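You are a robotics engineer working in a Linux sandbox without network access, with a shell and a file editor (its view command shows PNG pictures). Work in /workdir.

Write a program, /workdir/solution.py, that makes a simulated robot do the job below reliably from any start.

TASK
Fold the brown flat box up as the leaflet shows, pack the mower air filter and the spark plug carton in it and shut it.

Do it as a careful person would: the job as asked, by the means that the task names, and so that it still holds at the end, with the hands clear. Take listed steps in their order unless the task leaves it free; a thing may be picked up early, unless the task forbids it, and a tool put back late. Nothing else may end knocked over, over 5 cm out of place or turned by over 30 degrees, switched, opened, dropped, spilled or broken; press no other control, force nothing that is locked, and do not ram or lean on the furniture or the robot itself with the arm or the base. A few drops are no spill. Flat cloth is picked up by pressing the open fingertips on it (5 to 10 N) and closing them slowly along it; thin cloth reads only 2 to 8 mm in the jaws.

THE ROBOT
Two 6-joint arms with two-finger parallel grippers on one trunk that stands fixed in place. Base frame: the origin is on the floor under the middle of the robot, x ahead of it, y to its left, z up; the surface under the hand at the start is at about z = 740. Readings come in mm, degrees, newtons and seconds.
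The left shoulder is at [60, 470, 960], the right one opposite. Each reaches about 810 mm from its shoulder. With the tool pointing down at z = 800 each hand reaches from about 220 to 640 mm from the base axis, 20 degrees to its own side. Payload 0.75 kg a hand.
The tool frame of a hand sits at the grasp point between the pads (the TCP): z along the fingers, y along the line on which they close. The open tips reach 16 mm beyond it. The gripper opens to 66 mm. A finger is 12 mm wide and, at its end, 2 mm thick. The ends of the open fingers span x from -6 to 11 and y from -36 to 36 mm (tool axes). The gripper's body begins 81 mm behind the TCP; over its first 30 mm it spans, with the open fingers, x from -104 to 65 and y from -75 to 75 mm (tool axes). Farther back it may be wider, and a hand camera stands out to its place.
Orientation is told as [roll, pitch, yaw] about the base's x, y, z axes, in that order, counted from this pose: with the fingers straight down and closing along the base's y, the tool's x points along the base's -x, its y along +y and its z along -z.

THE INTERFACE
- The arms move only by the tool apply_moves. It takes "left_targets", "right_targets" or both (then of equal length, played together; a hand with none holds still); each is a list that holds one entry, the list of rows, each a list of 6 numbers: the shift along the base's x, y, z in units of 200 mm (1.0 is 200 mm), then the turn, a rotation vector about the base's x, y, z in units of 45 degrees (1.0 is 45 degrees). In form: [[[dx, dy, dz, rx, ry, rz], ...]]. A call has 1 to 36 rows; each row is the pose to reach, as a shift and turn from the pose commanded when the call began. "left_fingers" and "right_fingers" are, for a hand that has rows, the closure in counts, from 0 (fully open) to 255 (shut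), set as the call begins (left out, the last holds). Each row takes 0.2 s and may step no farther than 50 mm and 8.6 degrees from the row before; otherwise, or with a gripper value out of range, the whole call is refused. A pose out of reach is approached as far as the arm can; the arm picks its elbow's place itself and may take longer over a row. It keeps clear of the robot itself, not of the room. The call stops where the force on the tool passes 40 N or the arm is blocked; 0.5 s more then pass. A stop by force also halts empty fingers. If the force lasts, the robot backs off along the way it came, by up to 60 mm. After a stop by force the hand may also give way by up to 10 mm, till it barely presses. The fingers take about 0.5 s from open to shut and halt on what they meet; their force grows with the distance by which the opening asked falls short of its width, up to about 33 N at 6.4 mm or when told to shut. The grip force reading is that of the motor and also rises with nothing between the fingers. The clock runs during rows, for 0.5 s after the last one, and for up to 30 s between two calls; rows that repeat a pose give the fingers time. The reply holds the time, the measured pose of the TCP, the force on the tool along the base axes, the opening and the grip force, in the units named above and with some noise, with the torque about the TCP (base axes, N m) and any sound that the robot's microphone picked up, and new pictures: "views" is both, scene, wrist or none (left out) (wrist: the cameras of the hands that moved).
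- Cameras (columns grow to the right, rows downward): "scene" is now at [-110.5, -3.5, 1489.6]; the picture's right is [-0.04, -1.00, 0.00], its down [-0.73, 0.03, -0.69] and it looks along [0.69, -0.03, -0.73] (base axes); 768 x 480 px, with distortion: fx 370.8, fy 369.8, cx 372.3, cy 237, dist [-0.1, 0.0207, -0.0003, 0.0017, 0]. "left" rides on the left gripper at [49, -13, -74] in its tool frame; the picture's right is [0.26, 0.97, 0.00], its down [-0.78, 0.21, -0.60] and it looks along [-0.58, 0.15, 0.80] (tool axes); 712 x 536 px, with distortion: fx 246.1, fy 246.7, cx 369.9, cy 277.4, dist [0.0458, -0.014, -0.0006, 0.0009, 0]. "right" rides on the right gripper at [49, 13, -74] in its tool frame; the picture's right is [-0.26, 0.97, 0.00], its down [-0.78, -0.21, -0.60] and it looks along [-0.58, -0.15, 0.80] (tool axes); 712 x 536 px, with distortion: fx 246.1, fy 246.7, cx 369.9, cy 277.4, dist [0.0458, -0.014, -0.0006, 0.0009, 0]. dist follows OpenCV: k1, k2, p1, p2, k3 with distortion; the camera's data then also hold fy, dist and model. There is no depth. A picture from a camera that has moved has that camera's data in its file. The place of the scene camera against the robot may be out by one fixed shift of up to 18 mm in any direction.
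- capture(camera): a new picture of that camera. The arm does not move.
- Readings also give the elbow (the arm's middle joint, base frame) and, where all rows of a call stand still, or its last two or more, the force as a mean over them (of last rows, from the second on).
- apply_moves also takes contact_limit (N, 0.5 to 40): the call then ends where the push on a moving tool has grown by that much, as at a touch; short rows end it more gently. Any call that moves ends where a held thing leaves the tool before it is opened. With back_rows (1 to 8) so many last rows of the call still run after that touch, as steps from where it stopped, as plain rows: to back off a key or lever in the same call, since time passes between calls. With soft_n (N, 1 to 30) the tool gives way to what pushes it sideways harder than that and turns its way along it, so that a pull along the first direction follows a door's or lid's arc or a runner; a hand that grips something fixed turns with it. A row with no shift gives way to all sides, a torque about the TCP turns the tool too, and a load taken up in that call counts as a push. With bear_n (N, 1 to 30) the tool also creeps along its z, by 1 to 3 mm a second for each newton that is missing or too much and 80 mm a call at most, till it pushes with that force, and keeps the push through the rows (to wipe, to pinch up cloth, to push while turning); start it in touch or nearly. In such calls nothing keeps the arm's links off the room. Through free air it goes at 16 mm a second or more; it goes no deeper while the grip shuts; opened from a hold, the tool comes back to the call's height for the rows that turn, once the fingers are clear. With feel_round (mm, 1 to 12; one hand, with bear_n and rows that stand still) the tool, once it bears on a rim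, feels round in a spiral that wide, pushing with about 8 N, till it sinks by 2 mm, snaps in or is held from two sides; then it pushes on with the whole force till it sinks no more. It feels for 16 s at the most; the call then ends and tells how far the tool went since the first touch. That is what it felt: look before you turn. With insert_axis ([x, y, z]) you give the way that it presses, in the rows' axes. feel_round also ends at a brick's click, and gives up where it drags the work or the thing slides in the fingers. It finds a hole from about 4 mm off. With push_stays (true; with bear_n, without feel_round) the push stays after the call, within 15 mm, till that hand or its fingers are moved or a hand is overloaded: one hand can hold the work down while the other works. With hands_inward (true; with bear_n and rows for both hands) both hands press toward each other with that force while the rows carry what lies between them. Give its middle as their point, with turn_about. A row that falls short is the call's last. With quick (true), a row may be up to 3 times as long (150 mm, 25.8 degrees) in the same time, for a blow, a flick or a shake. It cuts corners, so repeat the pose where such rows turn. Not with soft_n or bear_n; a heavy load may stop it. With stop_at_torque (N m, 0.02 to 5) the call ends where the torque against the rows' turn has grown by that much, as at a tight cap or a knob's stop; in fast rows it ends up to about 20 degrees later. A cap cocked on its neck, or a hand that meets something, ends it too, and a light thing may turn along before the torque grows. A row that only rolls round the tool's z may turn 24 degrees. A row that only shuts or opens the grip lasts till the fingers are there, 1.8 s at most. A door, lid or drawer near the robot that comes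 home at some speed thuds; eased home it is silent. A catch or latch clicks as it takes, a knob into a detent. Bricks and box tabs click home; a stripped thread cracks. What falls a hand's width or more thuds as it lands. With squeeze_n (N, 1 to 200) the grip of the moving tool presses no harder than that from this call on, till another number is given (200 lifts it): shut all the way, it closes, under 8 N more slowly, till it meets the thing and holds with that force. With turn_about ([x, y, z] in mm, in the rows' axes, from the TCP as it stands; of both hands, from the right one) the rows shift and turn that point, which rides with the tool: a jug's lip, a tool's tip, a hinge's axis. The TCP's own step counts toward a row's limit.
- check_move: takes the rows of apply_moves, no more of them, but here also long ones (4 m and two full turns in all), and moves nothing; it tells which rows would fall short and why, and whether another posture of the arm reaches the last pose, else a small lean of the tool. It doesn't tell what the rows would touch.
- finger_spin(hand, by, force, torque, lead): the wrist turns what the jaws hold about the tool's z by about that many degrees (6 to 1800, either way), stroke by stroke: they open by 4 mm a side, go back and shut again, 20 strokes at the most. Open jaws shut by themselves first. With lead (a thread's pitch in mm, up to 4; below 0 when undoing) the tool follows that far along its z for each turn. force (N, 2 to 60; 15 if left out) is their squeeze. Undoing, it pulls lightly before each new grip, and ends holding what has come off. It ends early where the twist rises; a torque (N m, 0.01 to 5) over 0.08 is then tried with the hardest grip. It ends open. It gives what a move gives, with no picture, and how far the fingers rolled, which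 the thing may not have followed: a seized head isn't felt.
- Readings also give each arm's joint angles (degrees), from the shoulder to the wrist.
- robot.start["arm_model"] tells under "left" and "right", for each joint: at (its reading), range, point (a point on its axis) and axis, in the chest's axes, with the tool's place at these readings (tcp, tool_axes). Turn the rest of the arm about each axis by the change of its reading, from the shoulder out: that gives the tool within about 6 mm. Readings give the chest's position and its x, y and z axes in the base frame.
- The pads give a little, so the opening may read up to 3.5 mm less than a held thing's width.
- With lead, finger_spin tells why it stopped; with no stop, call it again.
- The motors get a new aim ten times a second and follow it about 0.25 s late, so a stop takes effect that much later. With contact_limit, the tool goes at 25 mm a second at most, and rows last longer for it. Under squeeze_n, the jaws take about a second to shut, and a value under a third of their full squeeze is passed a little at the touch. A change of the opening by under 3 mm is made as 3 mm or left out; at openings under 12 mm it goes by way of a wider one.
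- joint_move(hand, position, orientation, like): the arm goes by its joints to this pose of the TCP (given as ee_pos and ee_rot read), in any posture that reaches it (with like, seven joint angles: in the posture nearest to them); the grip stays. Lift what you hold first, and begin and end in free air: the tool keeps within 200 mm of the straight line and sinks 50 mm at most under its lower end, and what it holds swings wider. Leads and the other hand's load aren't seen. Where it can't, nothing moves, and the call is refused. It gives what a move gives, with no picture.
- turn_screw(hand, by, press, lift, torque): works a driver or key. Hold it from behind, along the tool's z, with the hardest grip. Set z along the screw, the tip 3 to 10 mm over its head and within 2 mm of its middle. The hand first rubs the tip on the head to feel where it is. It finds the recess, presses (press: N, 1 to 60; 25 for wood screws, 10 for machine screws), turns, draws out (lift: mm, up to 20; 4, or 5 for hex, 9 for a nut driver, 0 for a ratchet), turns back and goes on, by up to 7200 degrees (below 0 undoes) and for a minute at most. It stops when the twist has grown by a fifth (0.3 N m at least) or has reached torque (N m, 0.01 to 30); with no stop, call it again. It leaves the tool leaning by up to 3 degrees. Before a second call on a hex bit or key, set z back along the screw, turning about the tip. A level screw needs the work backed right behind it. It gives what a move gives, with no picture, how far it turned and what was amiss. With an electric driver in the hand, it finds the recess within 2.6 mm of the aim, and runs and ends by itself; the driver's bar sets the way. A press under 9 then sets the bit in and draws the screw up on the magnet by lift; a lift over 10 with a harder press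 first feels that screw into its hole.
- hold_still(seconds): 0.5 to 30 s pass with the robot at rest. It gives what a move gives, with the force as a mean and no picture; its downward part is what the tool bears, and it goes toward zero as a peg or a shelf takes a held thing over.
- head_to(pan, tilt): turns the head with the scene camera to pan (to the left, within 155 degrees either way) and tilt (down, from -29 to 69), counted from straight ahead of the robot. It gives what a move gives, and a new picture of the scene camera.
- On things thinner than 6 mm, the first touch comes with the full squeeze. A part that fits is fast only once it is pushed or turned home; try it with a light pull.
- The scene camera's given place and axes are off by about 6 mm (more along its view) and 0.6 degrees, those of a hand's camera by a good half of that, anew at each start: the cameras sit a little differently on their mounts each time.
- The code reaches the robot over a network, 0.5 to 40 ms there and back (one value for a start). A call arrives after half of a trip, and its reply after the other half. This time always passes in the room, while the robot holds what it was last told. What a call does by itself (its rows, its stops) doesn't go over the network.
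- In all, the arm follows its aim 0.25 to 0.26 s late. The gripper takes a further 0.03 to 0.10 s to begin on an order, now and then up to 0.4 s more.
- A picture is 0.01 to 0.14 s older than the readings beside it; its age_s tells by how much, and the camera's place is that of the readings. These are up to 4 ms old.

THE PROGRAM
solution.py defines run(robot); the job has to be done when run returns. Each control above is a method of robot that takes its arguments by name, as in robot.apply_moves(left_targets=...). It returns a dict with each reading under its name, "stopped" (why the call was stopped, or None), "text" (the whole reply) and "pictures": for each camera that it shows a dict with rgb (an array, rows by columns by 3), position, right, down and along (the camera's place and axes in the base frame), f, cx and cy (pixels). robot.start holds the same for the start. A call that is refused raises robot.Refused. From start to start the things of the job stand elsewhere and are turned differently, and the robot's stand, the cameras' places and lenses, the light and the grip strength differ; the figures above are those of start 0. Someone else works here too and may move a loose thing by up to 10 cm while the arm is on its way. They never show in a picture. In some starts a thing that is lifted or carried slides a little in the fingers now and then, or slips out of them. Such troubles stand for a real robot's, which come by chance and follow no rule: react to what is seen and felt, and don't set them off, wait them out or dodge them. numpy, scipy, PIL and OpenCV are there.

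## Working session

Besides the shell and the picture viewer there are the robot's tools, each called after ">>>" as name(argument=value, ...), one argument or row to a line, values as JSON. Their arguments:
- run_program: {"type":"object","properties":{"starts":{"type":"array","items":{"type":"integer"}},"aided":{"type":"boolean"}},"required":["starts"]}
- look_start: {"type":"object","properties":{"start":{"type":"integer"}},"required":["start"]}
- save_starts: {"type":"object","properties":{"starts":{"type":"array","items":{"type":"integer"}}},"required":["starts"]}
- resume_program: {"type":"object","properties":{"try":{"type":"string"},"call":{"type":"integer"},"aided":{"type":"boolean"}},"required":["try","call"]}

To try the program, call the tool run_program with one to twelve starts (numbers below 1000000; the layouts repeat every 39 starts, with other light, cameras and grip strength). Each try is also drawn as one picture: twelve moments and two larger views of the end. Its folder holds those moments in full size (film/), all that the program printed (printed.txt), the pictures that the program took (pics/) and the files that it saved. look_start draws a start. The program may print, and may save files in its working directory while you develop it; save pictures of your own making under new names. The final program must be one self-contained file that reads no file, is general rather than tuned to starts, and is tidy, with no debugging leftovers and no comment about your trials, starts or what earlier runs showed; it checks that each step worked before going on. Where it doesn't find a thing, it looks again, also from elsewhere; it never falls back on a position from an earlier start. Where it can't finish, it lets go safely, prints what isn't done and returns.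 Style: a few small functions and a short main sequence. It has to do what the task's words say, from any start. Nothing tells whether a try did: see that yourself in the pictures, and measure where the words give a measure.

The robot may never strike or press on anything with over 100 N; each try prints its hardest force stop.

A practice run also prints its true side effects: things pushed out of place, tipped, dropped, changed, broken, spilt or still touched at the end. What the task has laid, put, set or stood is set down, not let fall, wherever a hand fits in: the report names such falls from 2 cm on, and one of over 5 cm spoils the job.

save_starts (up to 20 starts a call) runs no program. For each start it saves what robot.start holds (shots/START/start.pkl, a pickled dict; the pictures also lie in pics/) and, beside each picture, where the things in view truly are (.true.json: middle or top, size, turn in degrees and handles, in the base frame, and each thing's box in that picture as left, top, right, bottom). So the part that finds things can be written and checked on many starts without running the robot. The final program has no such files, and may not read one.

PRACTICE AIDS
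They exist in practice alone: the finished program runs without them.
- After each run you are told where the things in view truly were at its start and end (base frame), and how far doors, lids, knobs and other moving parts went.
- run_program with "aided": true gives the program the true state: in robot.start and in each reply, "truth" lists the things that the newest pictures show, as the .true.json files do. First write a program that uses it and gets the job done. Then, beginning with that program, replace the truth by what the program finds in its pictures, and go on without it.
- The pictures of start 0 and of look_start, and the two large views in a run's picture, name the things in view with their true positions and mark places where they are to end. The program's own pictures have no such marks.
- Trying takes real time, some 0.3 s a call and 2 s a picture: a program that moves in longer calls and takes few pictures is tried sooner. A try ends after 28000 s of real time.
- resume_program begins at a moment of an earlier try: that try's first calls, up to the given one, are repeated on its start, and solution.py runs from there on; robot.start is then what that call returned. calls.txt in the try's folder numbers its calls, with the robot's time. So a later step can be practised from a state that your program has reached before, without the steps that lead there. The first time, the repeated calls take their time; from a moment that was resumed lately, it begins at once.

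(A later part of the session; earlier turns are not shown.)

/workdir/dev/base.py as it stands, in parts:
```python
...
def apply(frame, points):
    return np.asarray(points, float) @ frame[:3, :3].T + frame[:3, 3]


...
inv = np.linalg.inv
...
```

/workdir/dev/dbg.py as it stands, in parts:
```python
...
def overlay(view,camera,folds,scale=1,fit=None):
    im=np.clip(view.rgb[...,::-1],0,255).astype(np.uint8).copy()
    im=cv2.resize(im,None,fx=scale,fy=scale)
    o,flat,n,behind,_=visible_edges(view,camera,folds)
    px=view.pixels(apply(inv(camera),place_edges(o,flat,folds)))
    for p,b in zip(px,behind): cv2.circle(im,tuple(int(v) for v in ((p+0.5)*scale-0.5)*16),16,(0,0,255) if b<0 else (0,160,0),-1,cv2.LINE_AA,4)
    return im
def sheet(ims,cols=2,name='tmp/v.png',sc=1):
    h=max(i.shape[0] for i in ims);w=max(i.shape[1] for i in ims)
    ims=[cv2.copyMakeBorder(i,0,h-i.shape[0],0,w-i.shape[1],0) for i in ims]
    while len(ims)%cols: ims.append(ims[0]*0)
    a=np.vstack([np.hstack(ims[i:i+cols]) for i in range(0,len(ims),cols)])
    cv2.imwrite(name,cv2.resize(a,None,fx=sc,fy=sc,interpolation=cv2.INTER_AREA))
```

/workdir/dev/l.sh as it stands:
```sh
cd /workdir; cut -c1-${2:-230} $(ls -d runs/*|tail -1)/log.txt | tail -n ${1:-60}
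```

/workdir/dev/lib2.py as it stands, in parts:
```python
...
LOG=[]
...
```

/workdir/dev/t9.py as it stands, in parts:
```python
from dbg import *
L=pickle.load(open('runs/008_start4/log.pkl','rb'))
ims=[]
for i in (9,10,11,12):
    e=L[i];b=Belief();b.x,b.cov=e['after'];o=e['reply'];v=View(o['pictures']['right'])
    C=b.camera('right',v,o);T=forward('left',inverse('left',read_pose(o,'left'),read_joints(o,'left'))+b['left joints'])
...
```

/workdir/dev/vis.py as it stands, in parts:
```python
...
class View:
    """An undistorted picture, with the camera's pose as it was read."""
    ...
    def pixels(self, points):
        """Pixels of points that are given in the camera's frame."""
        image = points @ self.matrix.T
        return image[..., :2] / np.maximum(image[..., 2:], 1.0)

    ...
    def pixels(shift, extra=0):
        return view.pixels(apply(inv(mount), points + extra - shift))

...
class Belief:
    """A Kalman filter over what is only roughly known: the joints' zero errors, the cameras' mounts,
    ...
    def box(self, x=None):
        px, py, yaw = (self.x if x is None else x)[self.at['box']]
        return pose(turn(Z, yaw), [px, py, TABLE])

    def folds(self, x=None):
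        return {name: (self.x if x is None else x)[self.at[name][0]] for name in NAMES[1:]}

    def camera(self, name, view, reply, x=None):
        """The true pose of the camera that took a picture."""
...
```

```bash
/workdir/dev/l.sh
```

```text
right goal [ 20.  -37.   62.3] err [-0.  -0.2 -1. ] F [-4.2 -6.1  1.9] w 0.0 dq [-0.1  0.2 -0.1  0.2  0.2  0.1] way ++-++- t 57.4
right goal [ 20.  -37.   10.3] err [-0.7 -0.3 -0.1] F [-4.4 -5.9  2.5] w 0.0 dq [ 0.1 -0.1  0.1 -0.3  0.1  0.5] way .+-.-+ t 60.2
right goal [ 20.  -37.   -2.7] err [ 3.3  3.2 11.2] F [-4.5 -8.8 10.8] w 0.0 dq [ 0.1 -0.9 -0.3 -0.1  0.2  0.6] way .+-+-- t 61.8
left goal [118.1  36.2  68.5] err [-1.5  0.2 -0.4] F [-7.4  3.7 -0.1] w 66.1 dq [ 0.1 -0.   0.2  0.1 -0.   0.1] way ++-++- t 65.9
left goal [116.1  36.2  13.5] err [-0.6 -0.5  0.3] F [ 1.2 -0.6  2.4] w 66.1 dq [ 0.1 -0.1  0.  -0.  -0.  -0.2] way .+...- t 68.7
left goal [116.1  36.2   7. ] err [-0.5  0.3  3.3] F [-2.1  2.6 10. ] w 65.5 dq [ 0.  -0.4  0.1 -0.   0.4 -0. ] way .+.+-- t 70.0
left goal [106.1  36.2   7. ] err [8.3 0.2 2.9] F [11.3 -1.2  2.9] w 66.1 dq [-0.8 -0.2 -0.4 -0.1 -0.2 -0.1] way +-++-+ t 71.5
PEEK 0 touch 71.5 [305.0, 95.0, 741.0] 21 t0 
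left goal [104.1  36.2  20.4] err [ 3.8  4.8 -7.4] F [ 6.2 -0.6 -5.5] w 66.1 dq [-0.6  1.  -0.2 -0.4  0.1  0.2] way +-+.++ t 73.3
PEEK 1 15 73.3 [303.0, 95.0, 741.0] 22 t0 side+=3
left goal [99.5 36.2 31.5] err [-0.1  1.7 -5.4] F [ 6.5 -5.3 -4.3] w 66.1 dq [-0.   0.7 -0.2 -0.2  0.   0.2] way +-+.++ t 75.0
PEEK 2 30 75.0 [303.0, 95.0, 741.0] 22 t0 
left goal [118.1  36.2  36.5] err [-0.7 -0.2 -0.3] F [-7.   5.   0.8] w 66.1 dq [ 0.1  0.   0.1 -0.1 -0.1  0.3] way -+--+- t 77.1
PEEK 3 released 77.1 [303.0, 95.0, 741.0] 22 t0 
PEEK 4 10s 77.1 [303.0, 95.0, 741.0] 22 t0 
STATE a calls 18 clock 77.1
```

```bash
cd /workdir; cat > dev/v.py <<'EOF'
# v.py [run] idx...  : pictures of LOG entries with belief overlay (prefix r = raw)
from dbg import *
import glob
a=sys.argv[1:]
run=sorted(glob.glob('runs/*'))[-1]
if a[0].startswith('runs'): run=a.pop(0)
L=pickle.load(open(run+'/log.pkl','rb'))
ims=[]
for k in a:
    e=L[int(k.lstrip('r'))];b=Belief();b.x,b.cov=e['after'];o=e['reply'];c=e['camera'];v=View(o['pictures'][c])
    C=inv(b.box())@b.camera(c,v,o);sc=2 if c=='scene' else 1
    im=cv2.resize(np.clip(v.rgb[...,::-1],0,255).astype(np.uint8),None,fx=sc,fy=sc,interpolation=cv2.INTER_CUBIC) if k[0]=='r' else overlay(v,C,b.folds(),sc)
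    if c=='scene':
        u,w=(v.pixels(apply(inv(C),[0,50,30]))*sc).astype(int);u=np.clip(u-356,0,im.shape[1]-712);w=np.clip(w-300,0,im.shape[0]-536);im=im[w:w+536,u:u+712].copy()
    cv2.putText(im,k,(5,25),0,0.8,(0,0,255),2);ims.append(im)
sheet(ims,cols=int(os.environ.get('C',min(len(ims),3))),sc=float(os.environ.get('S',0.75 if len(ims)>2 else 1)))
EOF
python3 dev/v.py r0 r1 r2
```

```text
(no output)
```

View /workdir/tmp/v.png

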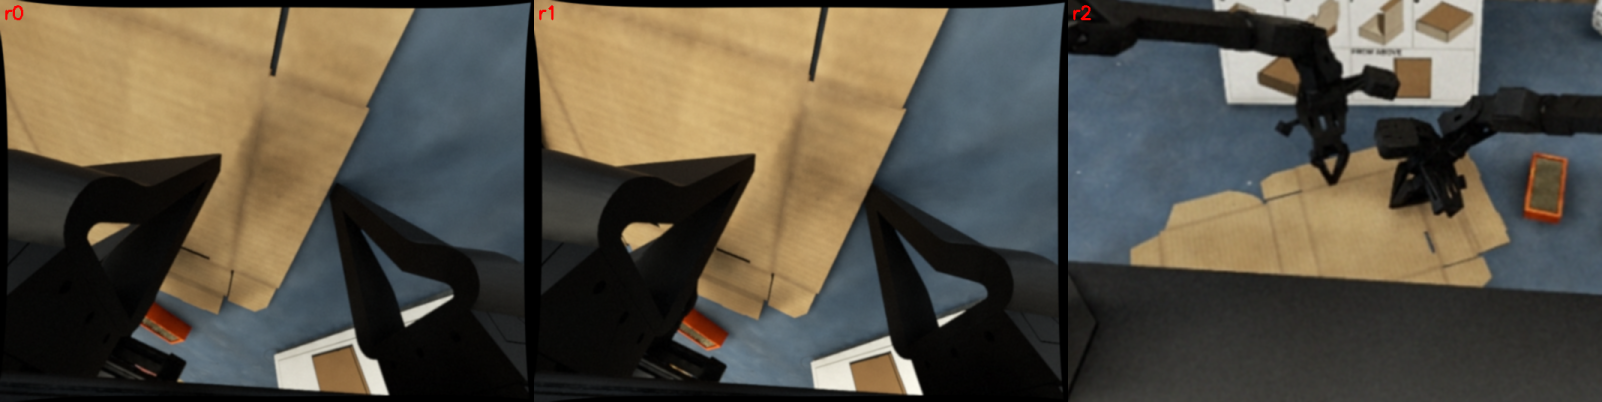

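```bash
cd /workdir; ls; ls dev runs; wc -l dev/*.py; cat dev/b.sh dev/l.sh
```

```text
dev
pics
runs
shots
solution.py
start0
tmp
dev:
b.sh
base.py
cal.py
dbg.py
e1.py
e2.py
e3.py
e4.py
e5.py
geom.py
h1.py
l.sh
lib0.py
lib1.py
lib2.py
mot.py
oldfit.py
rect.py
rect2.py
t1.py
t2.py
t3.py
t4.py
t5.py
t6.py
t7.py
t8.py
t9.py
v.py
view.py
vis.py

runs:
003_start4
004_start28
005_start18
006_start18
007_start4
008_start4
009_start4
  174 dev/base.py
   57 dev/cal.py
   40 dev/dbg.py
   16 dev/e1.py
   33 dev/e2.py
   32 dev/e3.py
   11 dev/e4.py
   24 dev/e5.py
   29 dev/geom.py
    7 dev/h1.py
   43 dev/lib0.py
   22 dev/lib1.py
   46 dev/lib2.py
  165 dev/mot.py
   36 dev/oldfit.py
   18 dev/rect.py
   24 dev/rect2.py
    9 dev/t1.py
   14 dev/t2.py
   16 dev/t3.py
   24 dev/t4.py
   16 dev/t5.py
   42 dev/t6.py
   15 dev/t7.py
   25 dev/t8.py
   16 dev/t9.py
   16 dev/v.py
   16 dev/view.py
  277 dev/vis.py
 1263 total
#!/bin/bash
cd /workdir/dev; cat base.py vis.py mot.py cal.py $(for f in "$@"; do echo $f.py; done) lib2.py > ../solution.py; python3 -c "compile(open('/workdir/solution.py').read(),'s','exec')"
cd /workdir; cut -c1-${2:-230} $(ls -d runs/*|tail -1)/log.txt | tail -n ${1:-60}
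```

```bash
cd /workdir/dev; cat base.py vis.py
```

```text
import numpy as np
import cv2
from scipy.optimize import least_squares
from scipy.spatial.transform import Rotation

TABLE = 740.0
CARD = 3.0


# ---------------------------------------------------------------- geometry

def turn(axis, degrees):
    """Rotation matrix about an axis."""
    return from_rotvec(unit(axis) * degrees)


def pose(rotation=np.eye(3), position=(0, 0, 0)):
    frame = np.eye(4)
    frame[:3, :3], frame[:3, 3] = rotation, position
    return frame


def about(point, axis, degrees):
    """The motion that turns about an axis through a point."""
    rotation = turn(axis, degrees)
    return pose(rotation, point - rotation @ point)


def apply(frame, points):
    return np.asarray(points, float) @ frame[:3, :3].T + frame[:3, 3]


def unit(vector):
    vector = np.asarray(vector, float)
    return vector / np.linalg.norm(vector, axis=-1, keepdims=True)


def rotvec(rotation):
    return Rotation.from_matrix(rotation).as_rotvec(degrees=True)


def from_rotvec(degrees):
    return cv2.Rodrigues(np.radians(np.asarray(degrees, float)))[0]


def between(a, b, share):
    """The pose that lies this share of the way from a to b."""
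    rotation = from_rotvec(rotvec(b[:3, :3] @ a[:3, :3].T) * share) @ a[:3, :3]
    return pose(rotation, a[:3, 3] + (b[:3, 3] - a[:3, 3]) * share)


def gap(a, b):
    """Distance and angle between two poses."""
    return np.linalg.norm(a[:3, 3] - b[:3, 3]), np.linalg.norm(rotvec(b[:3, :3] @ a[:3, :3].T))


def shifted(frame, shift):
    return pose(position=shift) @ frame


inv = np.linalg.inv
X, Y, Z = np.eye(3)
TOOL_DOWN = np.diag([-1.0, 1.0, -1.0])


# ---------------------------------------------------------------- the arms' kinematics

UPPER_ARM, UPPER_BEND, FOREARM, HAND = 305.9, 11.3, 300.0, 199.7
JOINT_LOW = np.array([-175.0, -104, 2, -175, -105, -175])
JOINT_HIGH = np.array([175.0, 70, 178, 175, 126, 175])
SIDE = {'left': 1, 'right': -1}


def shoulder(hand):
    return np.array([60.0, 470.0 * SIDE[hand], 960.0])


def chain(hand, q):
    """Tool pose, and a point and the axis of each joint, at the joint angles q."""
    s = SIDE[hand]
    r1 = turn(Z, -s * q[0])
    elbow = shoulder(hand) + r1 @ turn(Y, q[1] + UPPER_BEND) @ Z * UPPER_ARM
    r3 = r1 @ turn(Y, q[1] + q[2] - 90)
    wrist = elbow + r3 @ X * FOREARM
    r5 = r3 @ turn(X, -s * q[3]) @ turn(Y, q[4])
    r6 = r5 @ turn(X, -s * q[5])
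    tool = pose(r6 @ turn(Y, 90), wrist + r6 @ X * HAND)
    points = np.array([shoulder(hand), shoulder(hand), elbow, wrist, wrist, wrist])
    axes = np.array([-s * Z, r1 @ Y, r1 @ Y, -s * r3 @ X, r5 @ Y, -s * r6 @ X])
    return tool, points, axes


def forward(hand, q):
    return chain(hand, q)[0]


def inverse(hand, tool, like=None):
    """Joint angles (elbow up) that reach a tool pose, nearest to `like`; None if it is too far."""
    s = SIDE[hand]
    arm = tool[:3, 3] - tool[:3, 2] * HAND - shoulder(hand)
    reach = np.linalg.norm(arm)
    if reach > UPPER_ARM + FOREARM - 0.01:
        return None
    q1 = -s * np.degrees(np.arctan2(arm[1], arm[0]))
    inner = np.degrees(np.arccos((UPPER_ARM ** 2 + FOREARM ** 2 - reach ** 2) / (2 * UPPER_ARM * FOREARM)))
    lift = np.degrees(np.arcsin(FOREARM * np.sin(np.radians(inner)) / reach))
    q2 = np.degrees(np.arccos(arm[2] / reach)) - lift - UPPER_BEND
    q3 = 180 - inner + UPPER_BEND
    rest = (turn(Z, -s * q1) @ turn(Y, q2 + q3 - 90)).T @ tool[:3, :3] @ turn(Y, -90)
    q5 = np.degrees(np.arccos(np.clip(rest[0, 0], -1, 1)))
    q4 = -s * np.degrees(np.arctan2(rest[1, 0], -rest[2, 0]))
    q6 = -s * np.degrees(np.arctan2(rest[0, 1], rest[0, 2]))
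    options = [np.array([q1, q2, q3, q4, q5, q6]),
               np.array([q1, q2, q3, q4 - 180 * np.sign(q4), -q5, q6 - 180 * np.sign(q6)])]
    if like is None:
        return options[0]
    for q in options:
        q[[3, 5]] += 360 * np.round((like[[3, 5]] - q[[3, 5]]) / 360)
    return min(options, key=lambda q: np.abs(q - like).sum())


def read_pose(reply, hand):
    rotation = Rotation.from_euler('xyz', reply[hand + '_ee_rot'], degrees=True).as_matrix()
    return pose(rotation @ TOOL_DOWN, reply[hand + '_ee_pos'])


def read_joints(reply, hand):
    return np.delete(np.array(reply[hand + '_joint angles'], float), 2)


# ---------------------------------------------------------------- the box

def mirrored(half):
    return half + [(-x, y) for x, y in reversed(half)]


def box_panels():
    """name: (parent, point on the crease, crease axis, outline) in the flat box's frame: the origin is under
    the middle of the bottom, y points to the lid, and a positive angle folds a panel up."""
    panels = {
        'bottom': (None, (0, 0), X, mirrored([(91.5, -81.5), (91.5, 81.5)])),
        'front': ('bottom', (0, -81.5), -X, mirrored([(93.2, -130.5), (93.2, -87), (91.5, -81.5)])),
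        'rim': ('front', (0, -130.5), -X, mirrored([(89, -137.3), (89, -130.5)])),
        'inner': ('rim', (0, -137.3), -X, mirrored([(33, -184.7), (34.7, -187.7), (66.3, -187.7), (68, -184.7),
                                                    (85.7, -184.7), (88.7, -137.3)])),
        'back': ('bottom', (0, 81.5), X, mirrored([(91.5, 81.5), (91.5, 130.5)])),
        'lid': ('back', (0, 130.5), X, mirrored([(88.3, 130.5), (88.3, 283.5)])),
        'flap': ('lid', (0, 283.5), X, mirrored([(82.7, 283.5), (71, 324.3)])),
    }
    for s, tag in ((1, '+'), (-1, '-')):
        def sided(outline):
            return [(s * x, y) for x, y in outline][::s]
        panels['side' + tag] = ('bottom', (s * 91.5, 0), -s * Y,
                                sided([(91.5, -78.3), (140.7, -78.3), (140.7, 78.3), (91.5, 78.3)]))
        panels['front ear' + tag] = ('side' + tag, (0, -78.3), -X,
                                     sided([(95, -138.3), (128.7, -138.3), (138.7, -118.3), (138.7, -78.3), (95, -78.3)]))
        panels['back ear' + tag] = ('side' + tag, (0, 78.3), X,
                                    sided([(95, 78.3), (138.7, 78.3), (138.7, 114.3), (128.7, 134.3), (95, 134.3)]))
        panels['wing' + tag] = ('lid', (s * 87, 0), -s * Y,
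                                sided([(88.3, 136.7), (98, 140), (106, 146), (113, 154), (121, 167), (128.3, 181),
                                       (128.3, 261), (88.3, 276)]))
    return {name: (parent, np.array([*point, CARD / 2]), axis, np.array(outline, float))
            for name, (parent, point, axis, outline) in panels.items()}


PANELS = box_panels()


def panel_frames(folds):
    """For each panel the motion from its flat place to its folded one."""
    frames = {None: np.eye(4)}
    for name, (parent, point, axis, _) in PANELS.items():
        frames[name] = frames[parent] @ about(point, axis, folds.get(name, 0.0))
    return frames


# ---------------------------------------------------------------- seeing

class View:
    """An undistorted picture, with the camera's pose as it was read."""

    def __init__(self, picture):
        self.matrix = np.array([[picture['f'], 0, picture['cx']],
                                [0, picture.get('fy', picture['f']), picture['cy']], [0, 0, 1]])
        rgb, dist = np.ascontiguousarray(picture['rgb']), np.array(picture.get('dist', np.zeros(5)), float)
        self.rgb = cv2.GaussianBlur(cv2.undistort(rgb, self.matrix, dist).astype(np.float32), (0, 0), 0.7)
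        axes = np.array([picture['right'], picture['down'], picture['along']], float).T
        self.pose = pose(Rotation.from_matrix(axes).as_matrix(), picture['position'])

    def pixels(self, points):
        """Pixels of points that are given in the camera's frame."""
        image = points @ self.matrix.T
        return image[..., :2] / np.maximum(image[..., 2:], 1.0)

    def colours(self, pixels):
        pixels = pixels.astype(np.float32)
        return cv2.remap(self.rgb, pixels[..., 0], pixels[..., 1], cv2.INTER_LINEAR)

    def on_level(self, pixels, height, camera=None):
        """Where the rays through these pixels meet a level plane."""
        camera = self.pose if camera is None else camera
        pixels = np.asarray(pixels, float)
        rays = np.concatenate([pixels, np.ones_like(pixels[..., :1])], -1) @ inv(self.matrix).T @ camera[:3, :3].T
        return camera[:3, 3] + rays * ((height - camera[2, 3]) / np.minimum(rays[..., 2:], -1e-3))


def warmth(rgb):
    """Above zero on brown card, below zero on the blue table."""
    return (rgb[..., 0] - rgb[..., 2]) / (rgb.sum(-1) + 30)


def inside(outline, points):
    """Which points lie inside a polygon."""
    a, b = outline, np.roll(outline, -1, 0)
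    x, y = points[:, :1], points[:, 1:2]
    crossing = (a[:, 1] > y) != (b[:, 1] > y)
    cut = a[:, 0] + (y - a[:, 1]) * (b[:, 0] - a[:, 0]) / (b[:, 1] - a[:, 1] + 1e-12)
    return (crossing & (x < cut)).sum(1) % 2 == 1


def first_hits(frames, eye, points):
    """For the rays from the eye through the points: the first panel met (-1: none) and how far past the point."""
    nearest, panel = np.full(len(points), np.inf), np.full(len(points), -1)
    lengths = np.linalg.norm(points - eye, axis=1)
    for index, (name, (_, _, _, outline)) in enumerate(PANELS.items()):
        back = inv(frames[name])
        origin = apply(back, eye)
        rays = apply(back, points) - origin
        for level in (0.0, CARD):
            share = (level - origin[2]) / (rays[:, 2] + 1e-12)
            past = (share - 1) * lengths
            hit = (share > 0) & (past < nearest) & inside(outline, origin[:2] + rays[:, :2] * share[:, None])
            nearest[hit], panel[hit] = past[hit], index
    return panel, nearest


def edge_samples(spacing=5.0):
    """Points along all panels' edges in the flat box: panel index, point, outward normal."""
    owners, points, normals = [], [], []
    for index, (_, _, _, outline) in enumerate(PANELS.values()):
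        for a, b in zip(outline, np.roll(outline, -1, 0)):
            count = int(np.linalg.norm(b - a) / spacing)
            along = unit(b - a)
            for share in (np.arange(count) + 0.5) / max(count, 1):
                owners.append(index)
                points.append([*(a + (b - a) * share), CARD / 2])
                normals.append([along[1], -along[0], 0])
    return np.array(owners), np.array(points), np.array(normals)


EDGE_OWNER, EDGE_POINT, EDGE_NORMAL = edge_samples()
NAMES = list(PANELS)


def visible_edges(view, camera, folds):
    """The edge points that a camera (pose in the box's frame) sees: their panel, their place on the flat box,
    their outward direction in the picture, and the panel that lies behind them (-1: none)."""
    frames = panel_frames(folds)
    stack = np.array([frames[name] for name in NAMES])[EDGE_OWNER]
    points = np.einsum('nij,nj->ni', stack[:, :3, :3], EDGE_POINT) + stack[:, :3, 3]
    outward, face = np.einsum('nij,nj->ni', stack[:, :3, :3], EDGE_NORMAL), stack[:, :3, 2]
    eye, back = camera[:3, 3], inv(camera)
    along = np.cross(face, outward)
    across = unit(np.cross(along, points - eye))
    across *= np.sign((across * outward).sum(1, keepdims=True))
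    lift = np.sign((across * face).sum(1, keepdims=True)) * CARD / 2
    points = points + face * lift
    seen = apply(back, points)
    pixels = view.pixels(seen)
    step = view.pixels(apply(back, points + along)) - pixels
    normals = unit(step[:, ::-1] * [1, -1] + 1e-9)
    normals *= np.sign(((view.pixels(apply(back, points + across)) - pixels) * normals).sum(1, keepdims=True))
    margin = across * np.maximum(2.0, 2.5 * seen[:, 2:] / view.matrix[0, 0])
    front, front_past = first_hits(frames, eye, points - margin)
    behind, behind_past = first_hits(frames, eye, points + margin)
    height, width = view.rgb.shape[:2]
    good = ((seen[:, 2] > 25) & (pixels > 3).all(1) & (pixels < [width - 4, height - 4]).all(1)
            & (front == EDGE_OWNER) & (behind != EDGE_OWNER) & (behind_past > -2))
    return EDGE_OWNER[good], (EDGE_POINT + Z * lift)[good], normals[good], behind[good], behind_past[good]


def place_edges(owners, flat, folds):
    frames = panel_frames(folds)
    stack = np.array([frames[name] for name in NAMES])[owners]
    return np.einsum('nij,nj->ni', stack[:, :3, :3], flat) + stack[:, :3, 3]


def find_outline(view, pixels, normals, reach):
    """How far along each normal the card ends and the blue table begins (nan where that is not seen)."""
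    offsets = np.arange(-reach - 5, reach + 6.0)
    rgb = view.colours(pixels[:, None] + normals[:, None] * offsets[:, None])
    warm, light = warmth(rgb), rgb.sum(-1)
    signal = rgb[..., 0] - rgb[..., 2]
    slope = signal[:, 4:-6] - signal[:, 6:-4]
    likely = ((warm[:, 2:-8] > 0.04) & (warm[:, 8:-2] < -0.02) & (light[:, 2:-8] > 110) & (light[:, 10:] > 110))
    score = np.where(likely, slope / (1 + (offsets[5:-5] / reach) ** 2), 0)
    return np.where(score.max(1) > 4, peak(slope, score.argmax(1)) - reach, np.nan)


def peak(slope, best):
    """Sub-pixel place of each row's maximum near the column `best`."""
    rows, best = np.arange(len(best)), np.clip(best, 1, slope.shape[1] - 2)
    low, top, high = slope[rows, best - 1], slope[rows, best], slope[rows, best + 1]
    return best + np.clip(0.5 * (high - low) / np.maximum(2 * top - low - high, 1e-3), -1, 1)


def finger_outline():
    """Points on the open fingertips' outline in the tool's frame, with the outline's direction and outer side."""
    points = []
    for s in (1, -1):
        points += [([x, s * 33, 16], X, Z) for x in np.linspace(0.8, 6.8, 6)]
        for d in np.linspace(4, 28, 9):
            points.append(([-1.2 - 0.18 * d, s * 33, 16 - d], [-0.18, 0, -1], -X))
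            points.append(([8.85 + 0.2 * d, s * (34 + 0.42 * d), 16 - d], [0.2, s * 0.42, -1], X + s * Y))
    return np.array(points, float).transpose(1, 0, 2)


def mount_shift(view, mount):
    """How far a hand camera sits from its nominal mount, from where it sees the open fingertips; None if unclear."""
    points, along, outward = finger_outline()

    def pixels(shift, extra=0):
        return view.pixels(apply(inv(mount), points + extra - shift))

    shift = np.zeros(3)
    for reach in (22, 14, 8, 4, 4):
        start = pixels(shift)
        normals = unit((pixels(shift, along) - start)[:, ::-1] * [1, -1])
        normals *= np.sign(((pixels(shift, outward) - start) * normals).sum(1, keepdims=True))
        light = view.colours(start[:, None] + normals[:, None] * np.arange(-reach - 1, reach + 2.0)[:, None]).sum(-1)
        slope = light[:, 2:] - light[:, :-2]
        best = (slope / (light[:, 1:-1] + 100)).argmax(1)
        target = start + normals * (peak(slope, best) - reach)[:, None]
        fit = least_squares(lambda x: np.r_[((pixels(x) - target) * normals).sum(1), x / 6], shift, loss='soft_l1')
        shift = fit.x
    return shift if np.median(np.abs(fit.fun)) < 1.3 else None


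def table_map(view, camera, cell=4.0):
    """The picture as a plan of the table, and the base x, y of each of its cells."""
    grid = np.stack(np.meshgrid(np.arange(60, 800, cell), np.arange(-520, 700, cell), indexing='ij'), -1)
    points = np.concatenate([grid, np.full_like(grid[..., :1], TABLE + CARD)], -1)
    return view.colours(view.pixels(apply(inv(camera), points))), grid


def find_flat_box(view, cell=4.0, half=85):
    """Rough x, y and turn of the flat box in a picture, or None."""
    rgb, grid = table_map(view, view.pose, cell)
    warm, lit = warmth(rgb), rgb.sum(-1) > 150
    evidence = (lit & (warm > 0.06)).astype(np.float32) - (lit & (warm < -0.03))
    evidence = np.pad(evidence, half)
    best = (-np.inf,)
    for yaw in range(-180, 180, 3):
        shape = np.zeros((2 * half + 1,) * 2, np.uint8)
        for _, _, _, outline in PANELS.values():
            corners = outline @ turn(Z, yaw)[:2, :2].T / cell + half
            cv2.fillPoly(shape, [np.round(corners[:, ::-1]).astype(np.int32)], 1)
        stencil = 2.0 * shape - cv2.dilate(shape, np.ones((7, 7), np.uint8))
        score = cv2.matchTemplate(evidence, stencil.astype(np.float32), cv2.TM_CCORR) / shape.sum()
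        if score.max() > best[0]:
            best = (score.max(), *grid[np.unravel_index(score.argmax(), score.shape)], yaw)
    return np.array(best[1:]) if best[0] > 0.45 else None


class Belief:
    """A Kalman filter over what is only roughly known: the joints' zero errors, the cameras' mounts,
    the box's place on the table and the angles of its creases."""

    SPREAD = {'left joints': [1.2] * 3 + [3.0] * 3, 'left mount': [3.0] * 3 + [0.25] * 3,
              'right joints': [1.2] * 3 + [3.0] * 3, 'right mount': [3.0] * 3 + [0.25] * 3,
              'scene mount': [12.0] * 3 + [0.6] * 3, 'jitter': [0.6] * 3 + [0.15] * 3, 'box': [20.0, 20.0, 4.0],
              **{name: [1e-3] for name in NAMES[1:]}}

    def __init__(self):
        ends = np.cumsum([len(spread) for spread in self.SPREAD.values()])
        self.at = {key: np.arange(end - len(spread), end) for (key, spread), end in zip(self.SPREAD.items(), ends)}
        self.x = np.zeros(ends[-1])
        self.cov = np.diag(np.concatenate(list(self.SPREAD.values())) ** 2)

    def __getitem__(self, key):
        values = self.x[self.at[key]]
        return values[0] if len(values) == 1 else values

    def expect(self, key, value, spread):
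        """Replaces what is known about a quantity."""
        at = self.at[key]
        self.x[at] = value
        self.cov[at, :] = self.cov[:, at] = 0
        self.cov[at, at] = np.square(spread)

    def loosen(self, key, spread):
        self.cov[self.at[key], self.at[key]] += np.square(spread)

    def doubt(self, key):
        return np.sqrt(self.cov[self.at[key], self.at[key]])

    def box(self, x=None):
        px, py, yaw = (self.x if x is None else x)[self.at['box']]
        return pose(turn(Z, yaw), [px, py, TABLE])

    def folds(self, x=None):
        return {name: (self.x if x is None else x)[self.at[name][0]] for name in NAMES[1:]}

    def camera(self, name, view, reply, x=None):
        """The true pose of the camera that took a picture."""
        x = self.x if x is None else x
        error = x[self.at[name + ' mount']] + x[self.at['jitter']] * (name != 'scene')
        error = pose(from_rotvec(error[3:]), error[:3])
        if name == 'scene':
            return view.pose @ error
        tool = read_pose(reply, name)
        joints = inverse(name, tool, read_joints(reply, name))
        return forward(name, joints + x[self.at[name + ' joints']]) @ error @ inv(tool) @ view.pose

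    def update(self, name, reply, reaches=(12, 8, 5, 3, 3)):
        """Fits the box's edges to a picture. Returns how many edge points agree with it."""
        view = View(reply['pictures'][name])
        self.expect('jitter', 0.0, self.SPREAD['jitter'])
        prior, x = inv(self.cov), self.x.copy()
        keys = [key for key in self.at if key.split()[0] not in {'left', 'right', 'scene'} - {name}]
        free = [i for key in keys for i in self.at[key] if self.cov[i, i] > 1e-4]

        def in_box(x):
            return inv(self.box(x)) @ self.camera(name, view, reply, x)

        def predicted(x):
            return view.pixels(apply(inv(in_box(x)), place_edges(owners, flat, self.folds(x))))

        for reach in reaches:
            owners, flat, normals, behind, _ = visible_edges(view, in_box(x), self.folds(x))
            if len(owners) < 10:
                return 0
            pixels = predicted(x)
            offset = np.where(behind < 0, find_outline(view, pixels, normals, reach), np.nan)
            found = ~np.isnan(offset)
            owners, flat, normals, pixels, offset = owners[found], flat[found], normals[found], pixels[found], offset[found]
            if len(owners) < 10:
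                return 0
            slopes = np.zeros((len(owners), len(x)))
            for i in free:
                slopes[:, i] = ((predicted(x + np.eye(len(x))[i] * 0.01) - pixels) * normals).sum(1) / 0.01
            step = np.zeros(len(x))
            for scale in reach / np.array([1.0, 2, 3, 4, 5]):
                error = offset - slopes @ step
                weight = 1 / (1 + (error / scale) ** 2) ** 2 / (scale + 1) ** 2
                information = prior + slopes.T @ (slopes * weight[:, None])
                step = np.linalg.solve(information, slopes.T @ (weight * offset) + prior @ (self.x - x))
            x = x + step
        self.x, self.cov = x, inv(information)
        self.last = (view, in_box(x), int((np.abs(error) < 1).sum()), len(found), float(np.sqrt(np.mean(np.minimum(error ** 2, 4)))))
        return int((np.abs(error) < 1).sum())
```

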